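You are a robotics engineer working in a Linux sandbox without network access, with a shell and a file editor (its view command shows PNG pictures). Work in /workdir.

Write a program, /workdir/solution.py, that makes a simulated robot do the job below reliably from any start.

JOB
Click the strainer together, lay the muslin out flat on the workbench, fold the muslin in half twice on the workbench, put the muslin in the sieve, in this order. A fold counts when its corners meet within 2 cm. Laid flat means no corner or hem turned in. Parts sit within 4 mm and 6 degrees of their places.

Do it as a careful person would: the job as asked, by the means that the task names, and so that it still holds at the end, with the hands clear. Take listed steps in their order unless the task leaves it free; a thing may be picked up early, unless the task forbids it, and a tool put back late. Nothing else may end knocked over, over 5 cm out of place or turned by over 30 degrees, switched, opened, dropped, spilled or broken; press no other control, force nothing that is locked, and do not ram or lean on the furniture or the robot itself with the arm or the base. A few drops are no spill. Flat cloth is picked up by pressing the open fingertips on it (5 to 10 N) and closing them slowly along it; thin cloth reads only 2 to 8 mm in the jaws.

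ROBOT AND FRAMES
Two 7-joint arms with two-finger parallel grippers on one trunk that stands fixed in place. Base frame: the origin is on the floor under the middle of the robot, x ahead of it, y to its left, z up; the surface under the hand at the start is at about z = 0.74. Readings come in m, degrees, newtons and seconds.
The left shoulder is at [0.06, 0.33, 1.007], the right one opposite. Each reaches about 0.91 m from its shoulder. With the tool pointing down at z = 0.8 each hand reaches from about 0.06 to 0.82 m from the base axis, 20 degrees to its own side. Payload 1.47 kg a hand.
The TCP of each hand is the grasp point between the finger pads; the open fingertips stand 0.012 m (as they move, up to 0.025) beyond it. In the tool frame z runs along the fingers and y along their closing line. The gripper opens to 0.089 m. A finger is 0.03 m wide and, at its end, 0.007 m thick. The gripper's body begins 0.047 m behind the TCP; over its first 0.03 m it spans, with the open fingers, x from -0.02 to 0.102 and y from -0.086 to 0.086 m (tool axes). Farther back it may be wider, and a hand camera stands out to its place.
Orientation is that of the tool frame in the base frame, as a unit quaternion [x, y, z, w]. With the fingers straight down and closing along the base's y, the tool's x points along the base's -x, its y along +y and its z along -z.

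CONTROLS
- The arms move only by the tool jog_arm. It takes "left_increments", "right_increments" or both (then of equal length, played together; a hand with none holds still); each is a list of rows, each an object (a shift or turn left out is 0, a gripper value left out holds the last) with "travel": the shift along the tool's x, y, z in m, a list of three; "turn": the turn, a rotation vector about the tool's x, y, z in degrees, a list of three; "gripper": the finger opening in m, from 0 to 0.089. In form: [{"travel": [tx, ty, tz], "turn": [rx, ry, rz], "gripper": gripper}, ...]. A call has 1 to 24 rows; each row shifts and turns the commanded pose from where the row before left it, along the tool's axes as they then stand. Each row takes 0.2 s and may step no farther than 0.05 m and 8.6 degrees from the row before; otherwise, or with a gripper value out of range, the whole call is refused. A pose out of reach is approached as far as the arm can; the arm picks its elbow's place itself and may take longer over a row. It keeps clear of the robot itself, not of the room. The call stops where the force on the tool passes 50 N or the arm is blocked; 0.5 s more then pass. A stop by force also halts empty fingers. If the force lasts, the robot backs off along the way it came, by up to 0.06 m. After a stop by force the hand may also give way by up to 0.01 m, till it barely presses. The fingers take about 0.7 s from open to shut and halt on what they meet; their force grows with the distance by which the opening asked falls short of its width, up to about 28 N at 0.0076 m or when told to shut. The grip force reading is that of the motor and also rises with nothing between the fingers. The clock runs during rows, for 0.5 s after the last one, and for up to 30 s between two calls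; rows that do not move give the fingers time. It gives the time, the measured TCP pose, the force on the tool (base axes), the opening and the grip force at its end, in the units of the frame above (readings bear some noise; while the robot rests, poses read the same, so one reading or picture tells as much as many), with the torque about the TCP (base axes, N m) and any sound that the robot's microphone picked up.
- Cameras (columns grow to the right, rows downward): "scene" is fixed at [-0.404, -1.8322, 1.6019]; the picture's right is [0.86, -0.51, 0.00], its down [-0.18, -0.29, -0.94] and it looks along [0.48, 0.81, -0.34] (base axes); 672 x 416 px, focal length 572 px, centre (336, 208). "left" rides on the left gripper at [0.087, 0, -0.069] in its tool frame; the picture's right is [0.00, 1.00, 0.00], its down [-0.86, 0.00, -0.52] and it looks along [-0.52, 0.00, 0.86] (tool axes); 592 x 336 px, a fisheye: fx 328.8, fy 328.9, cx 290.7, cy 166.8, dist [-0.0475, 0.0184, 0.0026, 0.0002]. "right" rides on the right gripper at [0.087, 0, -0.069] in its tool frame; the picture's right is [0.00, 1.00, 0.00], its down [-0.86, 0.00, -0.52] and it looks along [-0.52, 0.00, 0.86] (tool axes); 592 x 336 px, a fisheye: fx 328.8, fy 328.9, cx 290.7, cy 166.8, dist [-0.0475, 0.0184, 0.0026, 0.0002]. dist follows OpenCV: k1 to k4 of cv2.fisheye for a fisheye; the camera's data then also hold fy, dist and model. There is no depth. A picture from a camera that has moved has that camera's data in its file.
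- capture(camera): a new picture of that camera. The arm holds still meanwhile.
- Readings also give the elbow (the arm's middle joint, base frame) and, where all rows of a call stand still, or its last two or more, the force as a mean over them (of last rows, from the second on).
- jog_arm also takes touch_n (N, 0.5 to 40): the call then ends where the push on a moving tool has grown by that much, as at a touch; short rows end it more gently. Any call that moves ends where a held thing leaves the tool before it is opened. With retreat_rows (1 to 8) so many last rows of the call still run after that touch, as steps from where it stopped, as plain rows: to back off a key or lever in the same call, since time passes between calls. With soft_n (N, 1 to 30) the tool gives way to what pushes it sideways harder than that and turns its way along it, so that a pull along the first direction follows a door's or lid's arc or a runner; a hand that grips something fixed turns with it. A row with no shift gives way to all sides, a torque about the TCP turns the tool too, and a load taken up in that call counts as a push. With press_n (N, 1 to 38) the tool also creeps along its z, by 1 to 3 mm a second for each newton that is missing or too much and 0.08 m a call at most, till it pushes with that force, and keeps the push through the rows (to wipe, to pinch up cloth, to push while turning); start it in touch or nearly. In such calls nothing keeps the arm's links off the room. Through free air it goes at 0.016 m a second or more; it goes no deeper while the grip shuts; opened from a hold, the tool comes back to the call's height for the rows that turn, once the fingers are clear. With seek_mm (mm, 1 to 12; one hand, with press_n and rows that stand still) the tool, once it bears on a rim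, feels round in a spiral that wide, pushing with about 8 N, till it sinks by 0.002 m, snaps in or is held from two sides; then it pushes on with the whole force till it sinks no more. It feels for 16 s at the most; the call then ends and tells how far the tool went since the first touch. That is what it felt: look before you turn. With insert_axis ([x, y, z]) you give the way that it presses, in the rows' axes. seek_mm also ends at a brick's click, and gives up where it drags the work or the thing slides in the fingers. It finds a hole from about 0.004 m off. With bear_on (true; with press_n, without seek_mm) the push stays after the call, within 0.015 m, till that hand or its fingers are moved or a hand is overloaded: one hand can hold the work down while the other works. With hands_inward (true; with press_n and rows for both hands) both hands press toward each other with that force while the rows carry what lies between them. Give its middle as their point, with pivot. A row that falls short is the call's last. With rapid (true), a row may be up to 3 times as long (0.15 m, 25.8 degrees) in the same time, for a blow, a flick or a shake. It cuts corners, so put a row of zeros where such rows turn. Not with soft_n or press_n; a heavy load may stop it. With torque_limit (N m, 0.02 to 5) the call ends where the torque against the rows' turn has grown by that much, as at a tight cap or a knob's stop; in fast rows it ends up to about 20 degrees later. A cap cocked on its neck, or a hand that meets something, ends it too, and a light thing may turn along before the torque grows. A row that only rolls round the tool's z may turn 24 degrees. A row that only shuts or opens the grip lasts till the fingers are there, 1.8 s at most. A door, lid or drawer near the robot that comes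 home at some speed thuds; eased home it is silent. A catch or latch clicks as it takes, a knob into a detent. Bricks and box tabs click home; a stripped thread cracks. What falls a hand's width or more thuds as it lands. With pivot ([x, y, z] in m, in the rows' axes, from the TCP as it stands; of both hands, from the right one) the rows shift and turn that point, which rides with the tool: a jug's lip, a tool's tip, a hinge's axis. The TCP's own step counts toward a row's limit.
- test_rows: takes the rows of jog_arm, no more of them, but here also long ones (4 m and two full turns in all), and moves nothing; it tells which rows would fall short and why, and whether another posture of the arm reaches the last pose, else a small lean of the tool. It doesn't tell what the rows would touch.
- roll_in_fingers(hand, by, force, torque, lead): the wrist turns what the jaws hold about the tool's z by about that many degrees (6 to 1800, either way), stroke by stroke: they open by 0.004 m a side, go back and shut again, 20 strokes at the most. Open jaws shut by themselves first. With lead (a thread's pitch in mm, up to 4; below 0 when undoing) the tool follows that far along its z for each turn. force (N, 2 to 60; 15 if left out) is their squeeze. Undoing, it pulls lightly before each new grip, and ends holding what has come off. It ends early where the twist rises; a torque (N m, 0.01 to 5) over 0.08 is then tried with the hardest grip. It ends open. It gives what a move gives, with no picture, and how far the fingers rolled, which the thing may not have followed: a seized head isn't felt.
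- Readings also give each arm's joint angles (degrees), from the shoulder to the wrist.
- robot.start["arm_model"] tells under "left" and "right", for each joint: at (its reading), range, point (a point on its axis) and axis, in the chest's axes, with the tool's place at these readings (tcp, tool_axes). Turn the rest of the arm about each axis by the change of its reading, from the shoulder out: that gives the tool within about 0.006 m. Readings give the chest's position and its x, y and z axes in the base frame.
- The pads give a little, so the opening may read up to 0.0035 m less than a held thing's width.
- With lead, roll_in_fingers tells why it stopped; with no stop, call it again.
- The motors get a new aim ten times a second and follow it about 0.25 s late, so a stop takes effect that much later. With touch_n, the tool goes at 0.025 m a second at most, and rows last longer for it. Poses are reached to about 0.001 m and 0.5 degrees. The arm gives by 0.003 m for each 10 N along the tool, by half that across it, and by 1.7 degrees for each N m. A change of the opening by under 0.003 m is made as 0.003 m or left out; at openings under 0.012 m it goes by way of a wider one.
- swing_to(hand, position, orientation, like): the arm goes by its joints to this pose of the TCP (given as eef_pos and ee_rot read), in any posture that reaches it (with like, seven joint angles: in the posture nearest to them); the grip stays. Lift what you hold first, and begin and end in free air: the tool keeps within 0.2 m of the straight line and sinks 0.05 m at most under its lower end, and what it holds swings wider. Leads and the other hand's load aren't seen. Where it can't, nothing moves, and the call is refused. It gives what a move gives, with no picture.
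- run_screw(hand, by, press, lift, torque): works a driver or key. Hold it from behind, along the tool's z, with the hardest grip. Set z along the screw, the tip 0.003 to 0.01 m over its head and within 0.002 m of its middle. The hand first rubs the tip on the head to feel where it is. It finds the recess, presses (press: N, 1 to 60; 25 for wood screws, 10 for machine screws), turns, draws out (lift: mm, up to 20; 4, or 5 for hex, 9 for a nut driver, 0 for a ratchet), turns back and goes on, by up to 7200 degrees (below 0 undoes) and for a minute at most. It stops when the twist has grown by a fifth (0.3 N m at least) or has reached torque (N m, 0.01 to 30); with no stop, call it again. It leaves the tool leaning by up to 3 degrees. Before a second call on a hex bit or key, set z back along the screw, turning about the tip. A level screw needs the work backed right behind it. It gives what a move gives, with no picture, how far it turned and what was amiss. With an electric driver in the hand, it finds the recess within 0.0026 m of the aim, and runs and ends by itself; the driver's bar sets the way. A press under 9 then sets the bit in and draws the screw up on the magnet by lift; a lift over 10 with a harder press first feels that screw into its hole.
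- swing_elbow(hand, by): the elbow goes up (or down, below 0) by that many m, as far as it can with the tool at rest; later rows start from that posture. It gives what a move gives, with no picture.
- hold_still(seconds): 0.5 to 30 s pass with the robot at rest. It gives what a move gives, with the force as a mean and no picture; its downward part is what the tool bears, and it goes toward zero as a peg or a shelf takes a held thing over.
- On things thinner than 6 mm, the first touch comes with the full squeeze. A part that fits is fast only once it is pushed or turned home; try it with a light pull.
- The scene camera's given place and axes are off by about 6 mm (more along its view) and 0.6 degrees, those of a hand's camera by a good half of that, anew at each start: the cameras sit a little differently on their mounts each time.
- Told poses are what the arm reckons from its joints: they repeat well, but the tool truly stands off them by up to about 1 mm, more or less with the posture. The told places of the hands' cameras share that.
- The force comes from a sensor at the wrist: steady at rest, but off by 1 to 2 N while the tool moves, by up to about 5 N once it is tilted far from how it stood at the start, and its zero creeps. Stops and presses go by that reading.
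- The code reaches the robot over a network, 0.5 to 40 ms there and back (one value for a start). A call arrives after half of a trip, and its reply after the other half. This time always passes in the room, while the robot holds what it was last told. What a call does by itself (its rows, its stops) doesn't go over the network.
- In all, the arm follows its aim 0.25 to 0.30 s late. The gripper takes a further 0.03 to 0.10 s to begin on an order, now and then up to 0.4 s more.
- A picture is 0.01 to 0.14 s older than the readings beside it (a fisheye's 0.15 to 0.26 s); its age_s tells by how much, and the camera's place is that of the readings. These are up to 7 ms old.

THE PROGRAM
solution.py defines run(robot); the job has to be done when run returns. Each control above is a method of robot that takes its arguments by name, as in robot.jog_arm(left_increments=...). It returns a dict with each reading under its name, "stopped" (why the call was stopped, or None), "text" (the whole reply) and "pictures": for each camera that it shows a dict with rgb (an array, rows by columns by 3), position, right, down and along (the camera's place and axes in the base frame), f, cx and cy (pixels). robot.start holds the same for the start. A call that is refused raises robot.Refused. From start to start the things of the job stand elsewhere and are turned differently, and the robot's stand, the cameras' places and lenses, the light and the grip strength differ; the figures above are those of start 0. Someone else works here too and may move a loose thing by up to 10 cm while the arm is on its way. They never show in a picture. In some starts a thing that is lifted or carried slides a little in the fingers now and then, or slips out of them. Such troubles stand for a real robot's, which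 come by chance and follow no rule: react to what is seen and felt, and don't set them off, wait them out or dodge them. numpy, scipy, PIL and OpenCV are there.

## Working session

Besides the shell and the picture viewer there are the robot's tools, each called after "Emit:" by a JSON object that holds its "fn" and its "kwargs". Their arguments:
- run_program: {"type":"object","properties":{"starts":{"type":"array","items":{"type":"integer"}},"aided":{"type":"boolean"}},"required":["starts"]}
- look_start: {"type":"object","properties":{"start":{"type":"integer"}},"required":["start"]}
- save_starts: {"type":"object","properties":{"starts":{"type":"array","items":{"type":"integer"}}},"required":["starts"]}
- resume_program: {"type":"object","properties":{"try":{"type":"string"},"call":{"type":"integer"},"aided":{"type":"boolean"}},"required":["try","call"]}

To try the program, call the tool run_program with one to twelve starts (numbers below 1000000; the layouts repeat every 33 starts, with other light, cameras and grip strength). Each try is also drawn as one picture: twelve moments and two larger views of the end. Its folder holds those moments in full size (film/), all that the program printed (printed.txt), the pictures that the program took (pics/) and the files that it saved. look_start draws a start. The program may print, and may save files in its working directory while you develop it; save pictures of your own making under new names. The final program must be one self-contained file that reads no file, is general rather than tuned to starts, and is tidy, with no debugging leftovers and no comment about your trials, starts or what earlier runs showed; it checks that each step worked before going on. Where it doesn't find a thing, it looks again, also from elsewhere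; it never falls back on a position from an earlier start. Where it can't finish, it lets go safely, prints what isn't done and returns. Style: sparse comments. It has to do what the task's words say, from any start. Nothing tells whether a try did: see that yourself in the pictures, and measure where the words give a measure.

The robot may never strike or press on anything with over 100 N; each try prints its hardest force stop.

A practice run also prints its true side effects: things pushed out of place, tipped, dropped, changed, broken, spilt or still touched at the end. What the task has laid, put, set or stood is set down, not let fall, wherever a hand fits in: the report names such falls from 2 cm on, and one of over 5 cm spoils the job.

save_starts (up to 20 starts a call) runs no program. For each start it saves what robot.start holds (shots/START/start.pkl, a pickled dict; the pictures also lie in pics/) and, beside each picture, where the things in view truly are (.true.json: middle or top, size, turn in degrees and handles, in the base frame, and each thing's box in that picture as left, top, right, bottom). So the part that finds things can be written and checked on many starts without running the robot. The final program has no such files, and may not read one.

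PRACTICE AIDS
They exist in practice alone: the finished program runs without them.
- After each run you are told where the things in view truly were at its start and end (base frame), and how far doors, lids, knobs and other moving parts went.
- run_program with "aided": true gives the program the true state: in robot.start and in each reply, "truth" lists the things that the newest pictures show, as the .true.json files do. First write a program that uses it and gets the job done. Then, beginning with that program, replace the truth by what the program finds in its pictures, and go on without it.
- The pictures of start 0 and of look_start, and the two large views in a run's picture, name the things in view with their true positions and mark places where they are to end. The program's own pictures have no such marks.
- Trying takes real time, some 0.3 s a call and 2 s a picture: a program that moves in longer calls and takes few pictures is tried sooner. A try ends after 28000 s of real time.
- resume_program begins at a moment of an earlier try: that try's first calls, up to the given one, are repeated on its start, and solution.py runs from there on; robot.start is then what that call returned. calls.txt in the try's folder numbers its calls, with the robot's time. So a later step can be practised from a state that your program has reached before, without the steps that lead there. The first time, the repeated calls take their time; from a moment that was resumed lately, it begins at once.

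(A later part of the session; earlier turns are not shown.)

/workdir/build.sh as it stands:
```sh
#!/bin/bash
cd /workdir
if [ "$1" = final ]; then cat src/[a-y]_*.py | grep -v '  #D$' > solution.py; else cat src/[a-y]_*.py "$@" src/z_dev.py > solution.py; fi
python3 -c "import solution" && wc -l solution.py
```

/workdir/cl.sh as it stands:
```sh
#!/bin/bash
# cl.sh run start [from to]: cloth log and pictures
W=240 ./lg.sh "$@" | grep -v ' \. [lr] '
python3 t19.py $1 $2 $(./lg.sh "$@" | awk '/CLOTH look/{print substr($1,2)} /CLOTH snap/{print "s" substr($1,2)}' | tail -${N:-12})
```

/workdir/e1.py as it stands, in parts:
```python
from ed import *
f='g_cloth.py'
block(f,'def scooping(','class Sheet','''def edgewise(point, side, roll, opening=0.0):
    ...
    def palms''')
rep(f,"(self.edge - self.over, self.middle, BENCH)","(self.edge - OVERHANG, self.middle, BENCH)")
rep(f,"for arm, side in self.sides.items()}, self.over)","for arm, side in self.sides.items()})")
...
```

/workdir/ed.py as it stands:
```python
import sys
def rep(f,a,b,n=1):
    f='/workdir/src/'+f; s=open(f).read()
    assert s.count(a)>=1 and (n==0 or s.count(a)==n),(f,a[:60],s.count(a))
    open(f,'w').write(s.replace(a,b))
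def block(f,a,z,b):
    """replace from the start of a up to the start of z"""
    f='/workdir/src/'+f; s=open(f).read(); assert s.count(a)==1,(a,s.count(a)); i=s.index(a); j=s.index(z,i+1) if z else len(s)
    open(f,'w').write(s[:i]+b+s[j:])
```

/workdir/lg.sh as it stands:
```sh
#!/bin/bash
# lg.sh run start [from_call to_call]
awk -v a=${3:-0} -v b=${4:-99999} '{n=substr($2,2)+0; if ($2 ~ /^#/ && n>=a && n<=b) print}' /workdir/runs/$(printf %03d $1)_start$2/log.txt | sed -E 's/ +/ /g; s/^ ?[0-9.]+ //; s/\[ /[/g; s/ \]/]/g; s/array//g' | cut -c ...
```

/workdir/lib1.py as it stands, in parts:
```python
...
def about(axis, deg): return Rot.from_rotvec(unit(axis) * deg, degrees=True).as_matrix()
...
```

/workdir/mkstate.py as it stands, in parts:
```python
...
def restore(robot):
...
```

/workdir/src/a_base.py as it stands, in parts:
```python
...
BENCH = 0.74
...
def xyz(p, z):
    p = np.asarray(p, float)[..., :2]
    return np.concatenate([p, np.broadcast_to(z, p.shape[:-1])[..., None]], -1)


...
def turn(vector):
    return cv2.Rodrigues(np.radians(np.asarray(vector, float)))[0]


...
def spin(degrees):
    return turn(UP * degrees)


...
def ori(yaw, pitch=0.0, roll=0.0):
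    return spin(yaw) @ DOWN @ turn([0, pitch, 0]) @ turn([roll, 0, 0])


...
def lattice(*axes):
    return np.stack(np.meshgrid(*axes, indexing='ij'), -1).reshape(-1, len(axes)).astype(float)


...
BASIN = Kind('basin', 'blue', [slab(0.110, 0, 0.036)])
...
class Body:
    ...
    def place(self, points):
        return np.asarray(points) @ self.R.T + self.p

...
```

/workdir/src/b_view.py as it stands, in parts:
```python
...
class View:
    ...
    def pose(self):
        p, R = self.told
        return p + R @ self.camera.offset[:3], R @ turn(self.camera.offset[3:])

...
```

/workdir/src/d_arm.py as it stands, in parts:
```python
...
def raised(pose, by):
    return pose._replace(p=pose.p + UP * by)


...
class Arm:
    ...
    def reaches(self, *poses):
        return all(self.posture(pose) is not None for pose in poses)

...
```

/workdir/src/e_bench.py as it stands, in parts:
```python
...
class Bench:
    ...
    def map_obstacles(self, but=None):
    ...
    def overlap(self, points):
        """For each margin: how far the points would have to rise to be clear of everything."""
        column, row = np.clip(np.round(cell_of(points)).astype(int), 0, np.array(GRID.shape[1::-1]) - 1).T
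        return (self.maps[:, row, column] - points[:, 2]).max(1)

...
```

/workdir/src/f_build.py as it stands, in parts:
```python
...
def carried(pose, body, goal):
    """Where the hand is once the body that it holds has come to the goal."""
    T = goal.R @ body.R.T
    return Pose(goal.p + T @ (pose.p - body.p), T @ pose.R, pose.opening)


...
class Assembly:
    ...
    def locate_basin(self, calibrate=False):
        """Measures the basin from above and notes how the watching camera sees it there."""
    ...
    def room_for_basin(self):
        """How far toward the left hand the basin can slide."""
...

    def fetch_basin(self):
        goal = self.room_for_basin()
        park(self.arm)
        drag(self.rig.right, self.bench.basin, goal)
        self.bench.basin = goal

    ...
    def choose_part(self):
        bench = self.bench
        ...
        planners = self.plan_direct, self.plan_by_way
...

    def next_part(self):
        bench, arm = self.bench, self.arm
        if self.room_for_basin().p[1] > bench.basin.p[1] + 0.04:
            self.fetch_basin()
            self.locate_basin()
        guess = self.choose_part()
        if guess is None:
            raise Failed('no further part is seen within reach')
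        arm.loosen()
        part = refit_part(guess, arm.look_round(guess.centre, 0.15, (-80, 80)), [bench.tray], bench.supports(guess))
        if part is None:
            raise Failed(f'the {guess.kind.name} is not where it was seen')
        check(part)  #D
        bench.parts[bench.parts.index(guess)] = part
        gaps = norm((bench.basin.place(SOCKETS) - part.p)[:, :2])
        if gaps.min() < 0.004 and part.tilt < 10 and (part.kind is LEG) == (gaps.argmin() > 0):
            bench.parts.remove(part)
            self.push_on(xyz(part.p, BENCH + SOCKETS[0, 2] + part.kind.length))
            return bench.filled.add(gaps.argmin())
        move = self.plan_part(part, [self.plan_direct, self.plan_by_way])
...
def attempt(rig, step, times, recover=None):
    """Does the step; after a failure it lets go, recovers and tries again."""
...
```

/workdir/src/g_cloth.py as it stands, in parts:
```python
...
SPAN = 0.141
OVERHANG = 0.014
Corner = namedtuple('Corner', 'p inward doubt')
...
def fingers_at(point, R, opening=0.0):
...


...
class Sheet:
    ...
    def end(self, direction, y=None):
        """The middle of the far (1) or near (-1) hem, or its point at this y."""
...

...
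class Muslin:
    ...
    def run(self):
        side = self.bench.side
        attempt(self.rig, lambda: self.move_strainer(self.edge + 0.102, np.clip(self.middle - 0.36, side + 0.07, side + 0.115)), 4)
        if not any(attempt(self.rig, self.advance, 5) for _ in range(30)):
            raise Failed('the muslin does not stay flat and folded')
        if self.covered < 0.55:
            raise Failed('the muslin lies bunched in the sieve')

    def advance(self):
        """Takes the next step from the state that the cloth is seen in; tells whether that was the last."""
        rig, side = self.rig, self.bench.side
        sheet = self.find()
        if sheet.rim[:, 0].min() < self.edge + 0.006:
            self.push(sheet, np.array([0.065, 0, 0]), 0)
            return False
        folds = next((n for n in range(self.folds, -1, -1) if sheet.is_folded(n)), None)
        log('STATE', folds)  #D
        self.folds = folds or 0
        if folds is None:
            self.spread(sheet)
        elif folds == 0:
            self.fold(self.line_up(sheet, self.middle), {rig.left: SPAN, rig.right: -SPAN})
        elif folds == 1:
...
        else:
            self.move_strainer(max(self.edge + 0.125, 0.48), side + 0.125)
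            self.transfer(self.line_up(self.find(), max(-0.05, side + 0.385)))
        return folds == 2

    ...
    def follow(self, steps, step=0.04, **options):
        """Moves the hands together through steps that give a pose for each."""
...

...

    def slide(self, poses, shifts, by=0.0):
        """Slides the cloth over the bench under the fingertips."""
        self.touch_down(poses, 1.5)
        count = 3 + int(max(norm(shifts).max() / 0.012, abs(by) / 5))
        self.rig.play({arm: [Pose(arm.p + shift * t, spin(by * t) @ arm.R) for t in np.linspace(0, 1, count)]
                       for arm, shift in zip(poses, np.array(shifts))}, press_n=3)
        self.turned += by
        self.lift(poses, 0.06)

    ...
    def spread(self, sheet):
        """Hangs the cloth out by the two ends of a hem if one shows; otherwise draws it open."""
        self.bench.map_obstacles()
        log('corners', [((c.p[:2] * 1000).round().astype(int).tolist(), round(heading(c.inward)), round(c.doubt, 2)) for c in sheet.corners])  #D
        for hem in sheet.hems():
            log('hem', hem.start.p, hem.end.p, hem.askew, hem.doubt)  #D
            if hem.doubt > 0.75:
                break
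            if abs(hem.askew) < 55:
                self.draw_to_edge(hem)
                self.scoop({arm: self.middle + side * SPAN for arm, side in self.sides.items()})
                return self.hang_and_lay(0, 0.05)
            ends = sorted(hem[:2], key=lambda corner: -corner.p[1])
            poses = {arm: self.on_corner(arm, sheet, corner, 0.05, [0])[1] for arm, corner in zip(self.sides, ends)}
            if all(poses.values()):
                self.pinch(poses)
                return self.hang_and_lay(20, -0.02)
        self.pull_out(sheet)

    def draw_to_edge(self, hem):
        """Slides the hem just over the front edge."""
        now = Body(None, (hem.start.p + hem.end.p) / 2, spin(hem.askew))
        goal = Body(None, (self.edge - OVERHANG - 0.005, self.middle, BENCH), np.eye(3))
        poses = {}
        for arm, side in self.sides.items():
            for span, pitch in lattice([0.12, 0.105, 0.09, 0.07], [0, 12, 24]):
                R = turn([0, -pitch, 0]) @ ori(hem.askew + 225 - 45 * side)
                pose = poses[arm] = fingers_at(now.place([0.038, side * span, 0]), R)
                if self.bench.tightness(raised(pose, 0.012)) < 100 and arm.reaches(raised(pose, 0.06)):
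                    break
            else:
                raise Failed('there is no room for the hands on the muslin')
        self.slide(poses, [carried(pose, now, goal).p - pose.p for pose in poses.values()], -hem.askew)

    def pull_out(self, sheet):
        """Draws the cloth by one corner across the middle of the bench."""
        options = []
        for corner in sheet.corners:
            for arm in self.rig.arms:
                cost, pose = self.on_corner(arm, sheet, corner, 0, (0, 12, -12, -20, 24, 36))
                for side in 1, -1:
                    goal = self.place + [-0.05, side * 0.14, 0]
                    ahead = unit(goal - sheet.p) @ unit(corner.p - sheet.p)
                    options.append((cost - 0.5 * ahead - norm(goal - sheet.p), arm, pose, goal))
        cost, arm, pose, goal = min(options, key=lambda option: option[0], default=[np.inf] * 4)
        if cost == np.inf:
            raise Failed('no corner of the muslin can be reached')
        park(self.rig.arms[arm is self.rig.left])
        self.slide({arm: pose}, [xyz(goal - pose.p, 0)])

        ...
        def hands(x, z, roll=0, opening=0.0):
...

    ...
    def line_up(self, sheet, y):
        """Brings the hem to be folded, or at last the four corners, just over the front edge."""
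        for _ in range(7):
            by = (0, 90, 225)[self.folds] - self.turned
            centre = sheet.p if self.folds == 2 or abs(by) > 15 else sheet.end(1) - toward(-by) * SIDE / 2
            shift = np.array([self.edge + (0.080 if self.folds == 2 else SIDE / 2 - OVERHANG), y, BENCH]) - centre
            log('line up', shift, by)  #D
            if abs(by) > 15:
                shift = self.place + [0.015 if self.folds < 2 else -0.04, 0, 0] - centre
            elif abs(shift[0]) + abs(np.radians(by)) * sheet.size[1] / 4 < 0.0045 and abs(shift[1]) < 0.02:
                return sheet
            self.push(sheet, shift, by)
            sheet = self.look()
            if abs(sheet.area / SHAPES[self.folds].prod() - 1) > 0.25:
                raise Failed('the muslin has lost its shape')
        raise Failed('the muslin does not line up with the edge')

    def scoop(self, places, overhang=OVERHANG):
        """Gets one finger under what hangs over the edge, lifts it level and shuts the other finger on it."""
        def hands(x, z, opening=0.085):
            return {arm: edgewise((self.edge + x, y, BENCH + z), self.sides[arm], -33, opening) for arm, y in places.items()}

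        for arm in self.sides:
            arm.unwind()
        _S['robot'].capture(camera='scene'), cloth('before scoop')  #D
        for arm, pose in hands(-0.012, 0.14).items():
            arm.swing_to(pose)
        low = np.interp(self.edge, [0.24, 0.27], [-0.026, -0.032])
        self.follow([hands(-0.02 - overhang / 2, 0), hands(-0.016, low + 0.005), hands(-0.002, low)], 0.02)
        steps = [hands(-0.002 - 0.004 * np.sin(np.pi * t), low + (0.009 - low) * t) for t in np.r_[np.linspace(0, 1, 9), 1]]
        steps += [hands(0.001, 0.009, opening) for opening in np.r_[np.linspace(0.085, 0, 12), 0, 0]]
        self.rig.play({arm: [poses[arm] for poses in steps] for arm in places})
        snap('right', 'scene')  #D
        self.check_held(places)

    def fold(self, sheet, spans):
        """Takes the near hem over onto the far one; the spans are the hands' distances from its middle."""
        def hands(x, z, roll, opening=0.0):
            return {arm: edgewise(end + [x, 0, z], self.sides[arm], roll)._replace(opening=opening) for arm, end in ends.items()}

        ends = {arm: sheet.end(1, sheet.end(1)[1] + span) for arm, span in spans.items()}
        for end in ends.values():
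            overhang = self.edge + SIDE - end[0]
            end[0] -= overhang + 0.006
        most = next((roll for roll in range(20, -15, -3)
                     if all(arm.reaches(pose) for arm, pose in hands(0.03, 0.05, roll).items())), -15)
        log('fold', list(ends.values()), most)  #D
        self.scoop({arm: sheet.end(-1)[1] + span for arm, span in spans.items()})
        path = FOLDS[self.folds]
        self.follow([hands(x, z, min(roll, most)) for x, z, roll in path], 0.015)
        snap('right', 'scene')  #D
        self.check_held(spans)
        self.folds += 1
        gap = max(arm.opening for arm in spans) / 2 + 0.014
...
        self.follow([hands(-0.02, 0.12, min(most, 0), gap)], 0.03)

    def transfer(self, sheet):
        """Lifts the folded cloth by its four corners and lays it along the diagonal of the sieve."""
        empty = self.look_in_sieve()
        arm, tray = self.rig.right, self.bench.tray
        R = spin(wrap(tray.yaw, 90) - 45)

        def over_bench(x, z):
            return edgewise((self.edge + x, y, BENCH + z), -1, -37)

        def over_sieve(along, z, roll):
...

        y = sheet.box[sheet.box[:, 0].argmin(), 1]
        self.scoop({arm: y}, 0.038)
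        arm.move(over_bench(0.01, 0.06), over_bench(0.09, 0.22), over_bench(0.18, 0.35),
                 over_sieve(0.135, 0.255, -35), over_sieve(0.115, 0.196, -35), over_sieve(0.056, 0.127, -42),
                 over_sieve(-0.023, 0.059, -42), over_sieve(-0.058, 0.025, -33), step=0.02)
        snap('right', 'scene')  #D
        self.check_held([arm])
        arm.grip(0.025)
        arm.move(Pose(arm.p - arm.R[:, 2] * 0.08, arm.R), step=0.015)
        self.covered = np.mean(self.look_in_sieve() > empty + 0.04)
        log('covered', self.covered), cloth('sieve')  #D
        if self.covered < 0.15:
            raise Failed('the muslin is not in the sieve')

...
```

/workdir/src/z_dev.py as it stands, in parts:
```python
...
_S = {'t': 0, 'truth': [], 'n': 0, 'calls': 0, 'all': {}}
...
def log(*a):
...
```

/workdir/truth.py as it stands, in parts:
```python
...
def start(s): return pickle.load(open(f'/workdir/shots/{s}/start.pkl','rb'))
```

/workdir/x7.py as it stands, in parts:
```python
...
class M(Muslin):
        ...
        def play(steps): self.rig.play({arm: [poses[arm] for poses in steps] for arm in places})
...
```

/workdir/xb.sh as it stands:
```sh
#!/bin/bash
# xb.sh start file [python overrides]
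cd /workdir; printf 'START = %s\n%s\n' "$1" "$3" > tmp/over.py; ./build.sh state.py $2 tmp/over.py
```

```bash
cd /workdir; python3 - <<'E'
from ed import *
f='g_cloth.py'
rep(f,"OVERHANG = 0.014","OVERHANG = 0.007")
rep(f,"(self.edge - OVERHANG - 0.005, self.middle, BENCH)","(self.edge - OVERHANG, self.middle, BENCH)")
block(f,"        self.follow([hands(-0.02 - overhang / 2, 0)","        self.rig.play({arm: [poses[arm] for poses in steps]",'''        self.follow([hands(-0.02 - overhang / 2, 0), hands(-0.016, low + 0.005), hands(-0.002, low)], 0.02)
        steps = [hands(-0.002, z) for z in np.r_[np.linspace(low, 0.004, 9), 0.004]]
        steps += [hands(0.003, 0.004, opening) for opening in np.r_[0.085, np.linspace(0.085, 0, 12), 0, 0]]
''')
rep(f,"end[0] -= overhang + 0.006","end[0] -= overhang + 0.012")
rep(f,"(0.080 if self.folds == 2","(0.091 if self.folds == 2")
rep(f,"self.scoop({arm: y}, 0.038)","self.scoop({arm: y}, 0.028)")
rep(f,"def slide(self, poses, shifts, by=0.0):","def slide(self, poses, shifts, by=0.0, force=3):")
rep(f,"np.array(shifts))}, press_n=3)","np.array(shifts))}, press_n=force)")
rep(f,"self.slide({arm: pose}, [xyz(goal - pose.p, 0)])","self.slide({arm: pose}, [xyz(goal - pose.p, 0)], force=5)")
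rep(f,'''            if abs(hem.askew) < 55:
                self.draw_to_edge(hem)
''','''            if abs(hem.askew) < 55:
                if not self.draw_to_edge(hem):
                    break
''')
block(f,'''        """Slides the hem just over the front edge."""''',"    def pull_out",'''        """Slides the hem just over the front edge, if the hands have room for that."""
        now = Body(None, (hem.start.p + hem.end.p) / 2, spin(hem.askew))
        goal = Body(None, (self.edge - OVERHANG, self.middle, BENCH), np.eye(3))
        poses = {}
        for arm, side in self.sides.items():
            for span, pitch in lattice([0.12, 0.105, 0.09, 0.07], [0, 12, 24]):
                R = turn([0, -pitch, 0]) @ ori(hem.askew + 225 - 45 * side)
                poses[arm] = fingers_at(now.place([0.038, side * span, 0]), R)
                way = [carried(raised(poses[arm], 0.012), now, now.moved_toward(goal, t)) for t in np.linspace(0, 1, 8)]
                if max(map(self.bench.tightness, way)) < 100 and arm.reaches(raised(poses[arm], 0.06)):
                    break
            else:
                return False
        self.slide(poses, [carried(pose, now, goal).p - pose.p for pose in poses.values()], -hem.askew)
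        return True

'''.replace("now.moved_toward(goal, t)) for t in np.linspace(0, 1, 8)]","stage) for stage in stages]").replace('''        now = Body(None, (hem.start.p + hem.end.p) / 2, spin(hem.askew))
        goal = Body(None, (self.edge - OVERHANG, self.middle, BENCH), np.eye(3))
''','''        middles = np.linspace((hem.start.p + hem.end.p) / 2, (self.edge - OVERHANG, self.middle, BENCH), 8)
        now, *_, goal = stages = [Body(None, p, spin(a)) for p, a in zip(middles, np.linspace(hem.askew, 0, 8))]
'''))
rep(f,"for _ in range(30)):","for _ in range(16)):")
rep(f,"        log('STATE', folds)  #D\n","        log('STATE', folds); _S['N'] = _S.get('N', 0) + (folds is None); assert _S['N'] < _S.get('most', 6)  #D\n")
f='f_build.py'
rep(f,'''    def fetch_basin(self):
        goal = self.room_for_basin()
''','''    def clear_of_parts(self):
        """The place near the basin's own where it is farthest from the parts that lie about."""
        bench = self.bench
        bench.map_obstacles(but=bench.basin)
        foot = lattice(*[np.linspace(-0.11, 0.11, 23)] * 2, [0.004])
        spots = [p for p in bench.basin.p + lattice([0, 0.05], [-0.06, 0, 0.06], [0]) if bench.overlap(foot + p)[0] < 0]
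        best = max(spots, key=lambda p: min(np.abs(p - part.centre).max() for part in bench.parts), default=bench.basin.p)
        return Body(BASIN, best, np.eye(3))

    def fetch_basin(self, goal=None):
        goal = goal or self.room_for_basin()
''')
rep(f,'''        guess = self.choose_part()
        if guess is None:
''','''        guess = self.choose_part()
        if guess is None and any(0.11 < np.abs(part.centre - bench.basin.p).max() < 0.2 for part in bench.parts):
            self.fetch_basin(self.clear_of_parts())
            self.locate_basin()
            guess = self.choose_part()
        if guess is None:
''')
E
cat > x3.py <<'E'
FOLDED, TURNED = 0, 0
def run(robot):
    rig, b, m = restore(robot)
    m.folds, m.turned = FOLDED, TURNED
    any(attempt(rig, m.advance, 2) for _ in range(8))
E
./xb.sh 9 x3.py; tail -1 runs/061_start9/calls.txt
```

```text
1887 solution.py
320 510.6 s capture
```

Emit:
{"fn": "resume_program", "kwargs": {"try": "058_start9", "call": 270, "aided": true}}

```text
start 9: the program ran to its end; ended at 752 s after 194 calls; force stops 0; side effects: none; picture: runs/062_start9/film.png
truly, at the start (base frame, m): catch basin middle [0.369, -0.296, 0.758], turned -91.0 degrees; mesh tray middle [0.507, 0.458, 0.769], turned -100.0 degrees; drain plug middle [0.298, 0.296, 0.766], turned -138.0 degrees; stand leg middle [0.399, 0.246, 0.79], turned 129.0 degrees; stand leg middle [0.388, 0.289, 0.79], turned 115.0 degrees; stand leg middle [0.324, 0.494, 0.781], turned -28.0 degrees; stand leg middle [0.471, 0.292, 0.79], turned -114.0 degrees; muslin middle [0.611, -0.287, 0.76], its own corners [[0.703, -0.225, 0.741], [0.667, -0.337, 0.741], [0.614, -0.439, 0.756], [0.481, -0.223, 0.746]], 34% lying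 open; workbench top [0.63, 0.3, 0.74], turned -90.0 degrees; sieve top [0.507, 0.458, 0.764], turned -100.0 degrees; strainer board middle [0.455, 0.355, 0.751], turned -90.0 degrees
truly, at the end (base frame, m): catch basin middle [0.478, -0.324, 0.758], turned -90.0 degrees; mesh tray middle [0.479, -0.324, 0.84], turned -180.0 degrees; stand leg middle [0.56, -0.242, 0.787], turned -87.0 degrees; stand leg middle [0.396, -0.243, 0.787], turned -160.0 degrees; muslin middle [0.482, -0.337, 0.837], its own corners [[0.411, -0.262, 0.849], [0.414, -0.258, 0.835], [0.413, -0.251, 0.836], [0.412, -0.255, 0.837]], 27% lying open; workbench top [0.63, 0.3, 0.74], turned -90.0 degrees; sieve top [0.479, -0.324, 0.835], turned -90.0 degrees; strainer board middle [0.455, 0.355, 0.751], turned -90.0 degrees
```

```bash
cd /workdir; N=16 ./cl.sh 62 9 | grep -E 'CLOTH|fold|covered' | sed -E 's/ sides.*//; s/yaw.*\. ?\] \[\[/[[/'
```

```text
#7 CLOTH look [0.496 -0.001] [0.333 0.277] [[615, -36, 741], [652, -96, 741], [376, -182, 741], [365, 155, 741]] top 0.784 open 0.61
#21 CLOTH before scoop [[539, 68, 741], [547, -136, 741], [221, -168, 740], [220, 165, 738]] top 0.777 open 0.83
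#28 CLOTH snap [[537, 69, 741], [547, -136, 741], [225, -166, 758], [226, 161, 755]] top 0.776 open 0.83
#33 CLOTH snap [[496, 151, 768], [476, -156, 772], [481, -171, 1105], [480, 167, 1104]] top 1.105 open 0.06
#41 CLOTH look [0.433 -0.002] [0.334 0.332] [[599, 165, 741], [596, -163, 741], [264, -170, 741], [264, 163, 741]] top 0.745 open 1.0
#53 CLOTH look [0.395 -0.001] [0.334 0.322] [[556, 166, 741], [552, -162, 741], [221, -169, 740], [221, 164, 740]] top 0.745 open 0.98
#53 fold [([0.5368, 0.141 , 0.74]), ([0.5318, -0.141 , 0.74])] 20
#56 CLOTH before scoop [[556, 166, 741], [552, -162, 741], [221, -169, 740], [221, 164, 740]] top 0.745 open 0.98
#63 CLOTH snap [[554, 166, 741], [551, -162, 741], [225, -168, 757], [226, 163, 757]] top 0.757 open 0.98
#67 CLOTH snap [[553, 166, 741], [547, -163, 741], [537, -169, 763], [541, 164, 764]] top 0.764 open 0.51
#74 CLOTH look [0.473 -0.002] [0.336 0.165] [[553, 166, 741], [547, -163, 741], [552, -170, 742], [558, 165, 741]] top 0.749 open 0.52
#85 CLOTH look [0.437 0.009] [0.33 0.167] [[284, 111, 741], [605, 64, 741], [611, 69, 742], [287, 114, 741]] top 0.75 open 0.5
#96 CLOTH look [0.395 -0.073] [0.324 0.168] [[224, 7, 741], [547, 9, 741], [552, 15, 742], [227, 10, 741]] top 0.75 open 0.51
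#96 fold [([0.5317, -0.043 , 0.74])] 20
#99 CLOTH before scoop [[224, 7, 741], [547, 9, 741], [552, 15, 742], [227, 10, 741]] top 0.75 open 0.51
#105 CLOTH snap [[220, 6, 746], [547, 9, 741], [552, 14, 742], [222, 9, 751]] top 0.758 open 0.51
#109 CLOTH snap [[531, 10, 767], [545, 9, 741], [551, 14, 741], [546, 10, 755]] top 0.767 open 0.26
#116 CLOTH look [0.472 -0.071] [0.168 0.163] [[546, 12, 744], [546, 9, 741], [551, 15, 742], [549, 14, 743]] top 0.754 open 0.26
#143 CLOTH look [0.47 -0.071] [0.168 0.163] [[546, 12, 744], [546, 9, 741], [551, 15, 742], [549, 14, 743]] top 0.754 open 0.26
#155 CLOTH look [0.377 -0.003] [0.17 0.165] [[267, -14, 744], [269, -10, 741], [261, -10, 742], [264, -13, 743]] top 0.754 open 0.26
#166 CLOTH look [0.323 -0.05] [0.171 0.163] [[212, -51, 743], [215, -47, 740], [207, -47, 740], [209, -49, 742]] top 0.754 open 0.27
#175 CLOTH before scoop [[212, -51, 743], [215, -47, 740], [207, -47, 740], [209, -49, 742]] top 0.754 open 0.27
#181 CLOTH snap [[221, -49, 769], [224, -46, 760], [221, -46, 766], [222, -47, 767]] top 0.769 open 0.25
#186 CLOTH snap [[424, -273, 875], [430, -273, 867], [427, -271, 873], [426, -272, 874]] top 0.875 open 0.25
#194 covered 0.7212610534409842
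#194 CLOTH sieve [[411, -262, 849], [414, -258, 835], [413, -251, 836], [412, -255, 837]] top 0.849 open 0.27
```

```bash
cd /workdir; ls; wc -l src/*.py; cat build.sh
```

```text
build.sh
cl.sh
data.py
e1.py
e2.py
ed.py
feat.py
fs.py
lay.py
lg.sh
lib0.py
lib1.py
mkstate.py
mont.py
pics
rel.py
runs
sc.py
shots
show.py
sn.py
solution.py
src
start0
state.py
t1.py
t10.py
t11.py
t12.py
t13.py
t14.py
t15.py
t16.py
t17.py
t18.py
t19.py
t2.py
t20.py
t21.py
t22.py
t23.py
t24.py
t25.py
t26.py
t27.py
t28.py
t3.py
t4.py
t5.py
t6.py
t7.py
t8.py
t9.py
tmp
tr.py
truth.py
vt.py
x1.py
x2.py
x3.py
x4.py
x5.py
x6.py
x7.py
xb.sh
  149 src/a_base.py
  219 src/b_view.py
  214 src/c_find.py
  232 src/d_arm.py
  131 src/e_bench.py
  449 src/f_build.py
  407 src/g_cloth.py
   18 src/y_run.py
   50 src/z_dev.py
 1869 total
#!/bin/bash
cd /workdir
if [ "$1" = final ]; then cat src/[a-y]_*.py | grep -v '  #D$' > solution.py; else cat src/[a-y]_*.py "$@" src/z_dev.py > solution.py; fi
python3 -c "import solution" && wc -l solution.py
```

```bash
cd /workdir; cat src/g_cloth.py | head -420
```

```text
# ---------------------------------------------------------------- the muslin

# The fingertips' way through each fold: distance from its end, height, and roll of the hand.
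FOLDS = [[(-0.255, 0.048, -15), (-0.200, 0.107, -5), (-0.145, 0.147, 5), (-0.100, 0.138, 15), (-0.052, 0.110, 20),
          (-0.015, 0.060, 20), (0, 0.012, 20)],
         [(-0.262, 0.030, -15), (-0.200, 0.060, 18), (-0.122, 0.090, 20), (-0.066, 0.095, 20), (-0.024, 0.070, 20),
          (-0.008, 0.040, 20), (-0.005, 0.012, 20)]]
SHAPES = np.array([(1, 1), (1, 0.5), (0.5, 0.5)]) * SIDE
SPAN = 0.141
OVERHANG = 0.007
Corner = namedtuple('Corner', 'p inward doubt')
Hem = namedtuple('Hem', 'start end askew doubt')


def fingers_at(point, R, opening=0.0):
    return Pose(np.asarray(point) - R[:, 2] * tip(opening), R, opening)


def edgewise(point, side, roll, opening=0.0):
    """The near fingertip at the point, the camera inward, the fingers pointing ahead for a roll below 0."""
    near_shoulder = max(0, point[1] * side - np.interp(point[0], [0.23, 0.28, 0.36], [0.130, 0.155, 0.25]))
    R = turn([side * np.degrees(near_shoulder / WRIST), 0, 0]) @ ori(90 * side, 0, -roll * side)
    return fingers_at(point - R[:, 1] * side * opening / 2, R, opening)


class Sheet:
    """The muslin as it lies: its outline, and the least rectangle round that, with the long side first."""

    def __init__(self, mask):
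        self.mask, self.depth, self.inside = mask, depth_in(mask), xyz(GRID[mask], BENCH)
        self.area = mask.sum() * CELL ** 2
        rim = max(cv2.findContours(np.uint8(mask), cv2.RETR_EXTERNAL, cv2.CHAIN_APPROX_NONE)[0], key=len)[:, 0]
        self.rim = xyz(GRID[rim[:, 1], rim[:, 0]], BENCH)
        centre, size, yaw = cv2.minAreaRect(np.float32(self.rim[:, :2] * 1000))
        self.p, self.size = xyz(np.array(centre) / 1000, BENCH), np.sort(size)[::-1] / 1000
        self.yaw = wrap(yaw + 90 * (size[1] > size[0]), 180)
        self.box = lattice([-0.5, 0.5], [-0.5, 0.5], [0]) * xyz(self.size, 0) @ spin(self.yaw).T + self.p
        self.gaps = norm(self.box[:, None] - self.rim).min(1)

    def is_folded(self, times):
        """Whether it has the size of so many true folds, with every corner out."""
        excess = self.size - SHAPES[times]
        return -0.012 < excess.min() and excess.max() < 0.019 and self.gaps.max() < 0.018 and self.area > 0.9 * self.size.prod()

    def end(self, direction, y=None):
        """The middle of the far (1) or near (-1) hem, or its point at this y."""
        points = self.inside if y is None else self.inside[np.abs(self.inside[:, 1] - y) < 0.02]
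        band = points[points[:, 0] * direction > (points[:, 0] * direction).max() - 0.04]
        inner = (band[:, 0] * direction).min() * direction
        return np.array([2 * band[:, 0].mean() - inner, np.percentile(band[:, 1], [2, 98]).mean(), BENCH])

    @cached_property
    def corners(self):
        """The points of the outline that may be corners of the cloth."""
        shares = np.array([sample(cv2.filter2D(np.float32(self.mask), -1, disc(r) / disc(r).sum()), cell_of(self.rim))
                           for r in (0.02, 0.04, 0.07)])
        sharp = shares[:2].mean(0)
        found = []
        for i in np.argsort(sharp):
            if sharp[i] < 0.42 and all(norm(self.rim[i] - other.p) > 0.05 for other in found):
                near = self.inside[norm(self.inside - self.rim[i]) < 0.04]
                found.append(Corner(self.rim[i], unit(near.mean(0) - self.rim[i]), np.abs(shares[:, i] - 0.27).sum()))
        return found

    def hems(self):
        """The pairs of corners that may be the ends of one straight hem with the cloth on its left, the surest first."""
        found = []
        for a, b in permutations(self.corners, 2):
            length = norm(b.p - a.p)
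            bulge = ((self.rim - a.p) @ np.cross(unit(b.p - a.p), UP)).max()
            bay = norm(np.linspace(a.p, b.p, 20)[:, None] - self.rim).min(1).max()
            if 0.27 < length < SIDE + 0.02 and bulge < 0.03:
                askew = wrap(heading(b.p - a.p) + 90)
                found.append(Hem(a, b, askew, a.doubt + b.doubt + 3 * abs(length - SIDE) + 5 * max(bulge, bay)))
        return sorted(found, key=lambda hem: hem.doubt + 0.12 * (abs(hem.askew) > 55))

    def hold_near(self, point, R, opening):
        """The pose nearest to the point that has both fingertips on the cloth."""
        tips = np.outer([-1, 1], R[:, 1] * (opening / 2 + 0.003))
        room = sample(self.depth, cell_of(self.inside[:, None] + tips)).min(1)
        best = (norm(self.inside - point) + 100 * np.maximum(0.012 - opening / 12 - room, 0)).argmin()
        return fingers_at(self.inside[best] + R[:, 0] * np.clip(R[2, 0] / 15, -0.012, 0.012), R, opening)


class Muslin:
    """Spreads and folds the muslin in the middle of the bench, between the strainer and the board."""

    def __init__(self, rig, bench):
        self.rig, self.bench = rig, bench
        self.sides = {rig.left: 1, rig.right: -1}
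        self.edge = bench.front
        left = bench.board.place(PLANK.points)[:, 1].min() - SIDE / 2 - 0.02
        self.middle = min(max(0, bench.side + 0.385), left)
        self.place = np.array([self.edge + 0.19, self.middle, BENCH])
        self.last_seen = xyz(GRID[bench.heap].mean(0), BENCH) if bench.heap.any() else self.place
        self.folds, self.turned, self.covered = 0, 0.0, 0.0
        bench.heap[:] = False

    def run(self):
        side = self.bench.side
        attempt(self.rig, lambda: self.move_strainer(self.edge + 0.102, np.clip(self.middle - 0.36, side + 0.07, side + 0.115)), 4)
        if not any(attempt(self.rig, self.advance, 5) for _ in range(16)):
            raise Failed('the muslin does not stay flat and folded')
        if self.covered < 0.55:
            raise Failed('the muslin lies bunched in the sieve')

    def advance(self):
        """Takes the next step from the state that the cloth is seen in; tells whether that was the last."""
        rig, side = self.rig, self.bench.side
        sheet = self.find()
        if sheet.rim[:, 0].min() < self.edge + 0.006:
            self.push(sheet, np.array([0.065, 0, 0]), 0)
            return False
        folds = next((n for n in range(self.folds, -1, -1) if sheet.is_folded(n)), None)
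        log('STATE', folds); _S['N'] = _S.get('N', 0) + (folds is None); assert _S['N'] < _S.get('most', 6)  #D
        self.folds = folds or 0
        if folds is None:
            self.spread(sheet)
        elif folds == 0:
            self.fold(self.line_up(sheet, self.middle), {rig.left: SPAN, rig.right: -SPAN})
        elif folds == 1:
            self.fold(self.line_up(sheet, max(-0.07, side + 0.345)), {rig.right: 0.025})
        else:
            self.move_strainer(max(self.edge + 0.125, 0.48), side + 0.125)
            self.transfer(self.line_up(self.find(), max(-0.05, side + 0.385)))
        return folds == 2

    def find_strainer(self):
        bench = self.bench
        for height in 0.24, 0.32:
            views = self.rig.right.look_round(bench.tray.p, height, (-85, 85))
            if tray := find_square(TRAY, views, BENCH + TRAY_SEAT, 'xyw'):
                check(tray)  #D
                bench.tray, bench.basin = tray, Body(BASIN, xyz(tray.p, BENCH), tray.R)
                return views
        raise Failed('the strainer is not found')

    def move_strainer(self, x, y):
        goal = Body(TRAY, (x, y, BENCH + TRAY_SEAT), np.eye(3))
        park(self.rig.left)
        for _ in range(3):
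            self.find_strainer()
            if norm(self.bench.tray.p - goal.p) < 0.012:
                return
            drag(self.rig.right, self.bench.tray, goal)
            self.bench.tray = goal
        raise Failed('the strainer is not where it was put')

    def look(self, target=None):
        """The muslin as both hands see it from above."""
        rig, bench = self.rig, self.bench
        target = self.place if target is None else target
        rig.glide({arm: arm.within_reach(raised(arm.pose, max(0, BENCH + 0.19 - arm.p[2]))) for arm in rig.arms})
        for arm in rig.arms:
            arm.loosen()
        rig.glide({arm: arm.within_reach(look_pose(target, 0.52, 90 * side, -16)) for arm, side in self.sides.items()})
        views = [rig.left.look(), rig.right.picture()]
        seen = agreed(top_views(views, 'cloth', BENCH + 0.002, [bench.tray, bench.basin, bench.board], 0.35)) > 0.5
        seen &= (cv2.dilate(bench.floor, disc(0.004)) < BENCH + 0.002) & (GRID > [bench.front + 0.002, bench.side]).all(-1)
        found = patches(seen, 0.025)
        if not found:
            raise Failed('the muslin is not seen')
        sheet = Sheet(max(found, key=np.sum))
        self.turned = self.turned * bool(self.folds) + wrap(sheet.yaw - self.turned * bool(self.folds), 90)
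        cloth('look', sheet.p[:2].round(3), sheet.size.round(3), 'yaw %.1f area %.3f' % (sheet.yaw, sheet.area / SIDE ** 2), (sheet.gaps * 1000).round())  #D
        return sheet

    def find(self):
        """Looks about till the muslin is well in view."""
        for target in self.last_seen, self.place + [0.15, -0.25, 0], self.place + [0.1, 0.1, 0]:
            with suppress(Failed):
                sheet = self.look(target)
                self.last_seen = self.place
                return sheet if norm(sheet.p - target) < 0.115 else self.look(sheet.p)
        raise Failed('the muslin is not found')

    def follow(self, steps, step=0.04, **options):
        """Moves the hands together through steps that give a pose for each."""
        return self.rig.go({arm: [poses[arm] for poses in steps] for arm in steps[0]}, step, **options)

    def lift(self, arms, by):
        self.follow([{arm: raised(arm.pose, by) for arm in arms}], 0.02)

    def check_held(self, arms):
        if min(arm.opening for arm in arms) < 0.001:
            raise Failed('the muslin is not in the fingers')

    def touch_down(self, poses, force):
        """Brings the fingertips down on the cloth."""
        self.rig.glide({arm: arm.within_reach(raised(pose, 0.16)) for arm, pose in poses.items()})
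        self.follow([{arm: raised(pose, 0.04) for arm, pose in poses.items()}])
        self.follow([{arm: raised(pose, 0.014) for arm, pose in poses.items()}], 0.005, touch_n=4)
        for arm, pose in poses.items():
            arm.move(raised(pose, -0.008), step=0.002, touch_n=force)
            if arm.p[2] > pose.p[2] + 0.016:
                raise Failed('the fingers did not come down on the muslin')

    def slide(self, poses, shifts, by=0.0, force=3):
        """Slides the cloth over the bench under the fingertips."""
        self.touch_down(poses, 1.5)
        count = 3 + int(max(norm(shifts).max() / 0.012, abs(by) / 5))
        self.rig.play({arm: [Pose(arm.p + shift * t, spin(by * t) @ arm.R) for t in np.linspace(0, 1, count)]
                       for arm, shift in zip(poses, np.array(shifts))}, press_n=force)
        self.turned += by
        self.lift(poses, 0.06)

    def palms(self, x, y, shift):
        """Both hands side by side on the cloth, leaning as far as the reach needs."""
        poses = {}
        for arm, side in self.sides.items():
            for pitch in 0, 12, -12, 24:
                pose = poses[arm] = fingers_at((x, y + side * 0.112, BENCH), ori(180, pitch), 0.06)
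                if arm.reaches(raised(pose, 0.06), raised(pose._replace(p=pose.p + shift), 0.06)):
                    break
        return poses

    def push(self, sheet, shift, by):
        """Shifts the cloth and turns it about its middle, keeping it flat."""
        if sheet.size[1] > 0.25 and sheet.area > 0.88 * sheet.size.prod():
            poses = self.palms(sheet.p[0] + 0.09 * np.sign(shift[0]), sheet.p[1], shift)
            return self.slide(poses, [shift + (spin(by) - np.eye(3)) @ (pose.p - sheet.p) for pose in poses.values()], by)
        arm = self.rig.right
        yaw = arm.outward(sheet.p) - by / 2
        yaw += wrap(sheet.yaw + 90 - yaw, 180 if sheet.size[0] > 0.25 else 90)
        self.slide({arm: sheet.hold_near(sheet.inside.mean(0), ori(yaw), OPEN)}, [shift], by * 1.04)

    def on_corner(self, arm, sheet, corner, opening, pitches):
        """A cost and a pose with both fingertips on the corner and the hand's camera over the cloth."""
        options = []
        for twist, pitch in lattice(range(-60, 61, 20), pitches):
            pose = sheet.hold_near(corner.p, ori(heading(-corner.inward) + twist, pitch), opening)
            options.append((self.bench.tightness(raised(pose, 0.012)) / 800 + (abs(twist) + 2 * abs(pitch)) / 600, pose))
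        options.sort(key=lambda option: option[0])
        usable = ((cost + corner.doubt, pose) for cost, pose in options if arm.reaches(pose, raised(pose, 0.06)))
        return next(usable, (np.inf, None))

    def spread(self, sheet):
        """Hangs the cloth out by the two ends of a hem if one shows; otherwise draws it open."""
        self.bench.map_obstacles()
        log('corners', [((c.p[:2] * 1000).round().astype(int).tolist(), round(heading(c.inward)), round(c.doubt, 2)) for c in sheet.corners])  #D
        for hem in sheet.hems():
            log('hem', hem.start.p, hem.end.p, hem.askew, hem.doubt)  #D
            if hem.doubt > 0.75:
                break
            if abs(hem.askew) < 55:
                if not self.draw_to_edge(hem):
                    break
                self.scoop({arm: self.middle + side * SPAN for arm, side in self.sides.items()})
                return self.hang_and_lay(0, 0.05)
            ends = sorted(hem[:2], key=lambda corner: -corner.p[1])
            poses = {arm: self.on_corner(arm, sheet, corner, 0.05, [0])[1] for arm, corner in zip(self.sides, ends)}
            if all(poses.values()):
                self.pinch(poses)
                return self.hang_and_lay(20, -0.02)
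        self.pull_out(sheet)

    def draw_to_edge(self, hem):
        """Slides the hem just over the front edge, if the hands have room for that."""
        middles = np.linspace((hem.start.p + hem.end.p) / 2, (self.edge - OVERHANG, self.middle, BENCH), 8)
        now, *_, goal = stages = [Body(None, p, spin(a)) for p, a in zip(middles, np.linspace(hem.askew, 0, 8))]
        poses = {}
        for arm, side in self.sides.items():
            for span, pitch in lattice([0.12, 0.105, 0.09, 0.07], [0, 12, 24]):
                R = turn([0, -pitch, 0]) @ ori(hem.askew + 225 - 45 * side)
                poses[arm] = fingers_at(now.place([0.038, side * span, 0]), R)
                way = [carried(raised(poses[arm], 0.012), now, stage) for stage in stages]
                if max(map(self.bench.tightness, way)) < 100 and arm.reaches(raised(poses[arm], 0.06)):
                    break
            else:
                return False
        self.slide(poses, [carried(pose, now, goal).p - pose.p for pose in poses.values()], -hem.askew)
        return True

    def pull_out(self, sheet):
        """Draws the cloth by one corner across the middle of the bench."""
        options = []
        for corner in sheet.corners:
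            for arm in self.rig.arms:
                cost, pose = self.on_corner(arm, sheet, corner, 0, (0, 12, -12, -20, 24, 36))
                for side in 1, -1:
                    goal = self.place + [-0.05, side * 0.14, 0]
                    ahead = unit(goal - sheet.p) @ unit(corner.p - sheet.p)
                    options.append((cost - 0.5 * ahead - norm(goal - sheet.p), arm, pose, goal))
        cost, arm, pose, goal = min(options, key=lambda option: option[0], default=[np.inf] * 4)
        if cost == np.inf:
            raise Failed('no corner of the muslin can be reached')
        park(self.rig.arms[arm is self.rig.left])
        self.slide({arm: pose}, [xyz(goal - pose.p, 0)], force=5)

    def pinch(self, poses):
        self.touch_down(poses, 3)
        closing = np.r_[1, 1, np.linspace(1, 0, 13), 0, 0]
        self.rig.play({arm: [arm.pose._replace(opening=pose.opening * c) for c in closing] for arm, pose in poses.items()},
                      press_n=7)
        self.check_held(poses)

    def hang_and_lay(self, splay, end):
        """Lifts the cloth by the held corners, draws it taut and lays it down from the far hem on."""
        rig = self.rig

        def hands(x, z, roll=0, opening=0.0):
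            points = {arm: (self.edge + x, self.middle + side * half, BENCH + z) for arm, side in self.sides.items()}
            return {arm: fingers_at(points[arm], spin(splay * side) @ edgewise(points[arm], side, roll).R)._replace(opening=opening)
                    for arm, side in self.sides.items()}

        half = min(norm(rig.left.p - rig.right.p) / 2, SPAN - splay / 1500)
        self.follow([{arm: Pose(arm.p + [0.03, 0, 0.04], arm.R) for arm in rig.arms}], 0.02)
        rig.glide(hands(0.20, 0.17), 0.025)
        rig.glide(hands(0.25, 0.35), 0.025)
        half = 0.16
        taut = self.follow([hands(0.25, 0.35)], 0.0015, touch_n=2)
        half = (rig.left.p[1] - rig.right.p[1]) / 2 - 0.003
        log('taut', taut, half), snap()  #D
        far = min(0.45, 0.77 - self.edge)
        self.follow([hands(far, 0.335, -24), hands(far - 0.07, 0.27, -24), hands(0.11, 0.05, -15), hands(end, 0.006, -15)], 0.018)
        self.follow([hands(end, 0.006, -15, 0.04)] * 4 + [hands(end - 0.02, 0.02, -15, 0.04), hands(end - 0.02, 0.08, 0, 0.04)], 0.015)

    def line_up(self, sheet, y):
        """Brings the hem to be folded, or at last the four corners, just over the front edge."""
        for _ in range(7):
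            by = (0, 90, 225)[self.folds] - self.turned
            centre = sheet.p if self.folds == 2 or abs(by) > 15 else sheet.end(1) - toward(-by) * SIDE / 2
            shift = np.array([self.edge + (0.091 if self.folds == 2 else SIDE / 2 - OVERHANG), y, BENCH]) - centre
            log('line up', shift, by)  #D
            if abs(by) > 15:
                shift = self.place + [0.015 if self.folds < 2 else -0.04, 0, 0] - centre
            elif abs(shift[0]) + abs(np.radians(by)) * sheet.size[1] / 4 < 0.0045 and abs(shift[1]) < 0.02:
                return sheet
            self.push(sheet, shift, by)
            sheet = self.look()
            if abs(sheet.area / SHAPES[self.folds].prod() - 1) > 0.25:
                raise Failed('the muslin has lost its shape')
        raise Failed('the muslin does not line up with the edge')

    def scoop(self, places, overhang=OVERHANG):
        """Gets one finger under what hangs over the edge, lifts it level and shuts the other finger on it."""
        def hands(x, z, opening=0.085):
            return {arm: edgewise((self.edge + x, y, BENCH + z), self.sides[arm], -33, opening) for arm, y in places.items()}

        for arm in self.sides:
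            arm.unwind()
        _S['robot'].capture(camera='scene'), cloth('before scoop')  #D
        for arm, pose in hands(-0.012, 0.14).items():
            arm.swing_to(pose)
        low = np.interp(self.edge, [0.24, 0.27], [-0.026, -0.032])
        self.follow([hands(-0.02 - overhang / 2, 0), hands(-0.016, low + 0.005), hands(-0.002, low)], 0.02)
        steps = [hands(-0.002, z) for z in np.r_[np.linspace(low, 0.004, 9), 0.004]]
        steps += [hands(0.003, 0.004, opening) for opening in np.r_[0.085, np.linspace(0.085, 0, 12), 0, 0]]
        self.rig.play({arm: [poses[arm] for poses in steps] for arm in places})
        snap('right', 'scene')  #D
        self.check_held(places)

    def fold(self, sheet, spans):
        """Takes the near hem over onto the far one; the spans are the hands' distances from its middle."""
        def hands(x, z, roll, opening=0.0):
            return {arm: edgewise(end + [x, 0, z], self.sides[arm], roll)._replace(opening=opening) for arm, end in ends.items()}

        ends = {arm: sheet.end(1, sheet.end(1)[1] + span) for arm, span in spans.items()}
        for end in ends.values():
            overhang = self.edge + SIDE - end[0]
            end[0] -= overhang + 0.012
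        most = next((roll for roll in range(20, -15, -3)
                     if all(arm.reaches(pose) for arm, pose in hands(0.03, 0.05, roll).items())), -15)
        log('fold', list(ends.values()), most)  #D
        self.scoop({arm: sheet.end(-1)[1] + span for arm, span in spans.items()})
        path = FOLDS[self.folds]
        self.follow([hands(x, z, min(roll, most)) for x, z, roll in path], 0.015)
        snap('right', 'scene')  #D
        self.check_held(spans)
        self.folds += 1
        gap = max(arm.opening for arm in spans) / 2 + 0.014
        self.follow([hands(*path[-1][:2], most, gap)] * 4 + [hands(0.03, 0.016, most, gap), hands(0.03, 0.05, most, gap)], 0.01)
        self.follow([hands(-0.02, 0.12, min(most, 0), gap)], 0.03)

    def transfer(self, sheet):
        """Lifts the folded cloth by its four corners and lays it along the diagonal of the sieve."""
        empty = self.look_in_sieve()
        arm, tray = self.rig.right, self.bench.tray
        R = spin(wrap(tray.yaw, 90) - 45)

        def over_bench(x, z):
            return edgewise((self.edge + x, y, BENCH + z), -1, -37)

        def over_sieve(along, z, roll):
            return fingers_at(tray.p + R @ [along - 0.005, -0.005, MESH + z], R @ ori(-90, 0, roll))

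        y = sheet.box[sheet.box[:, 0].argmin(), 1]
        self.scoop({arm: y}, 0.028)
        arm.move(over_bench(0.01, 0.06), over_bench(0.09, 0.22), over_bench(0.18, 0.35),
                 over_sieve(0.135, 0.255, -35), over_sieve(0.115, 0.196, -35), over_sieve(0.056, 0.127, -42),
                 over_sieve(-0.023, 0.059, -42), over_sieve(-0.058, 0.025, -33), step=0.02)
        snap('right', 'scene')  #D
        self.check_held([arm])
        arm.grip(0.025)
        arm.move(Pose(arm.p - arm.R[:, 2] * 0.08, arm.R), step=0.015)
        self.covered = np.mean(self.look_in_sieve() > empty + 0.04)
        log('covered', self.covered), cloth('sieve')  #D
        if self.covered < 0.15:
            raise Failed('the muslin is not in the sieve')

    def look_in_sieve(self):
        """How yellow each spot of the sieve is; the cloth is more so than the mesh."""
        views, tray = self.find_strainer(), self.bench.tray
        spots = tray.p + lattice(*[np.linspace(-0.1, 0.1, 51)] * 2, [MESH]) @ spin(wrap(tray.yaw, 90)).T
        return sample(np.fmin.reduce(top_views(views, 'yellow', spots[0, 2])), cell_of(spots))
```

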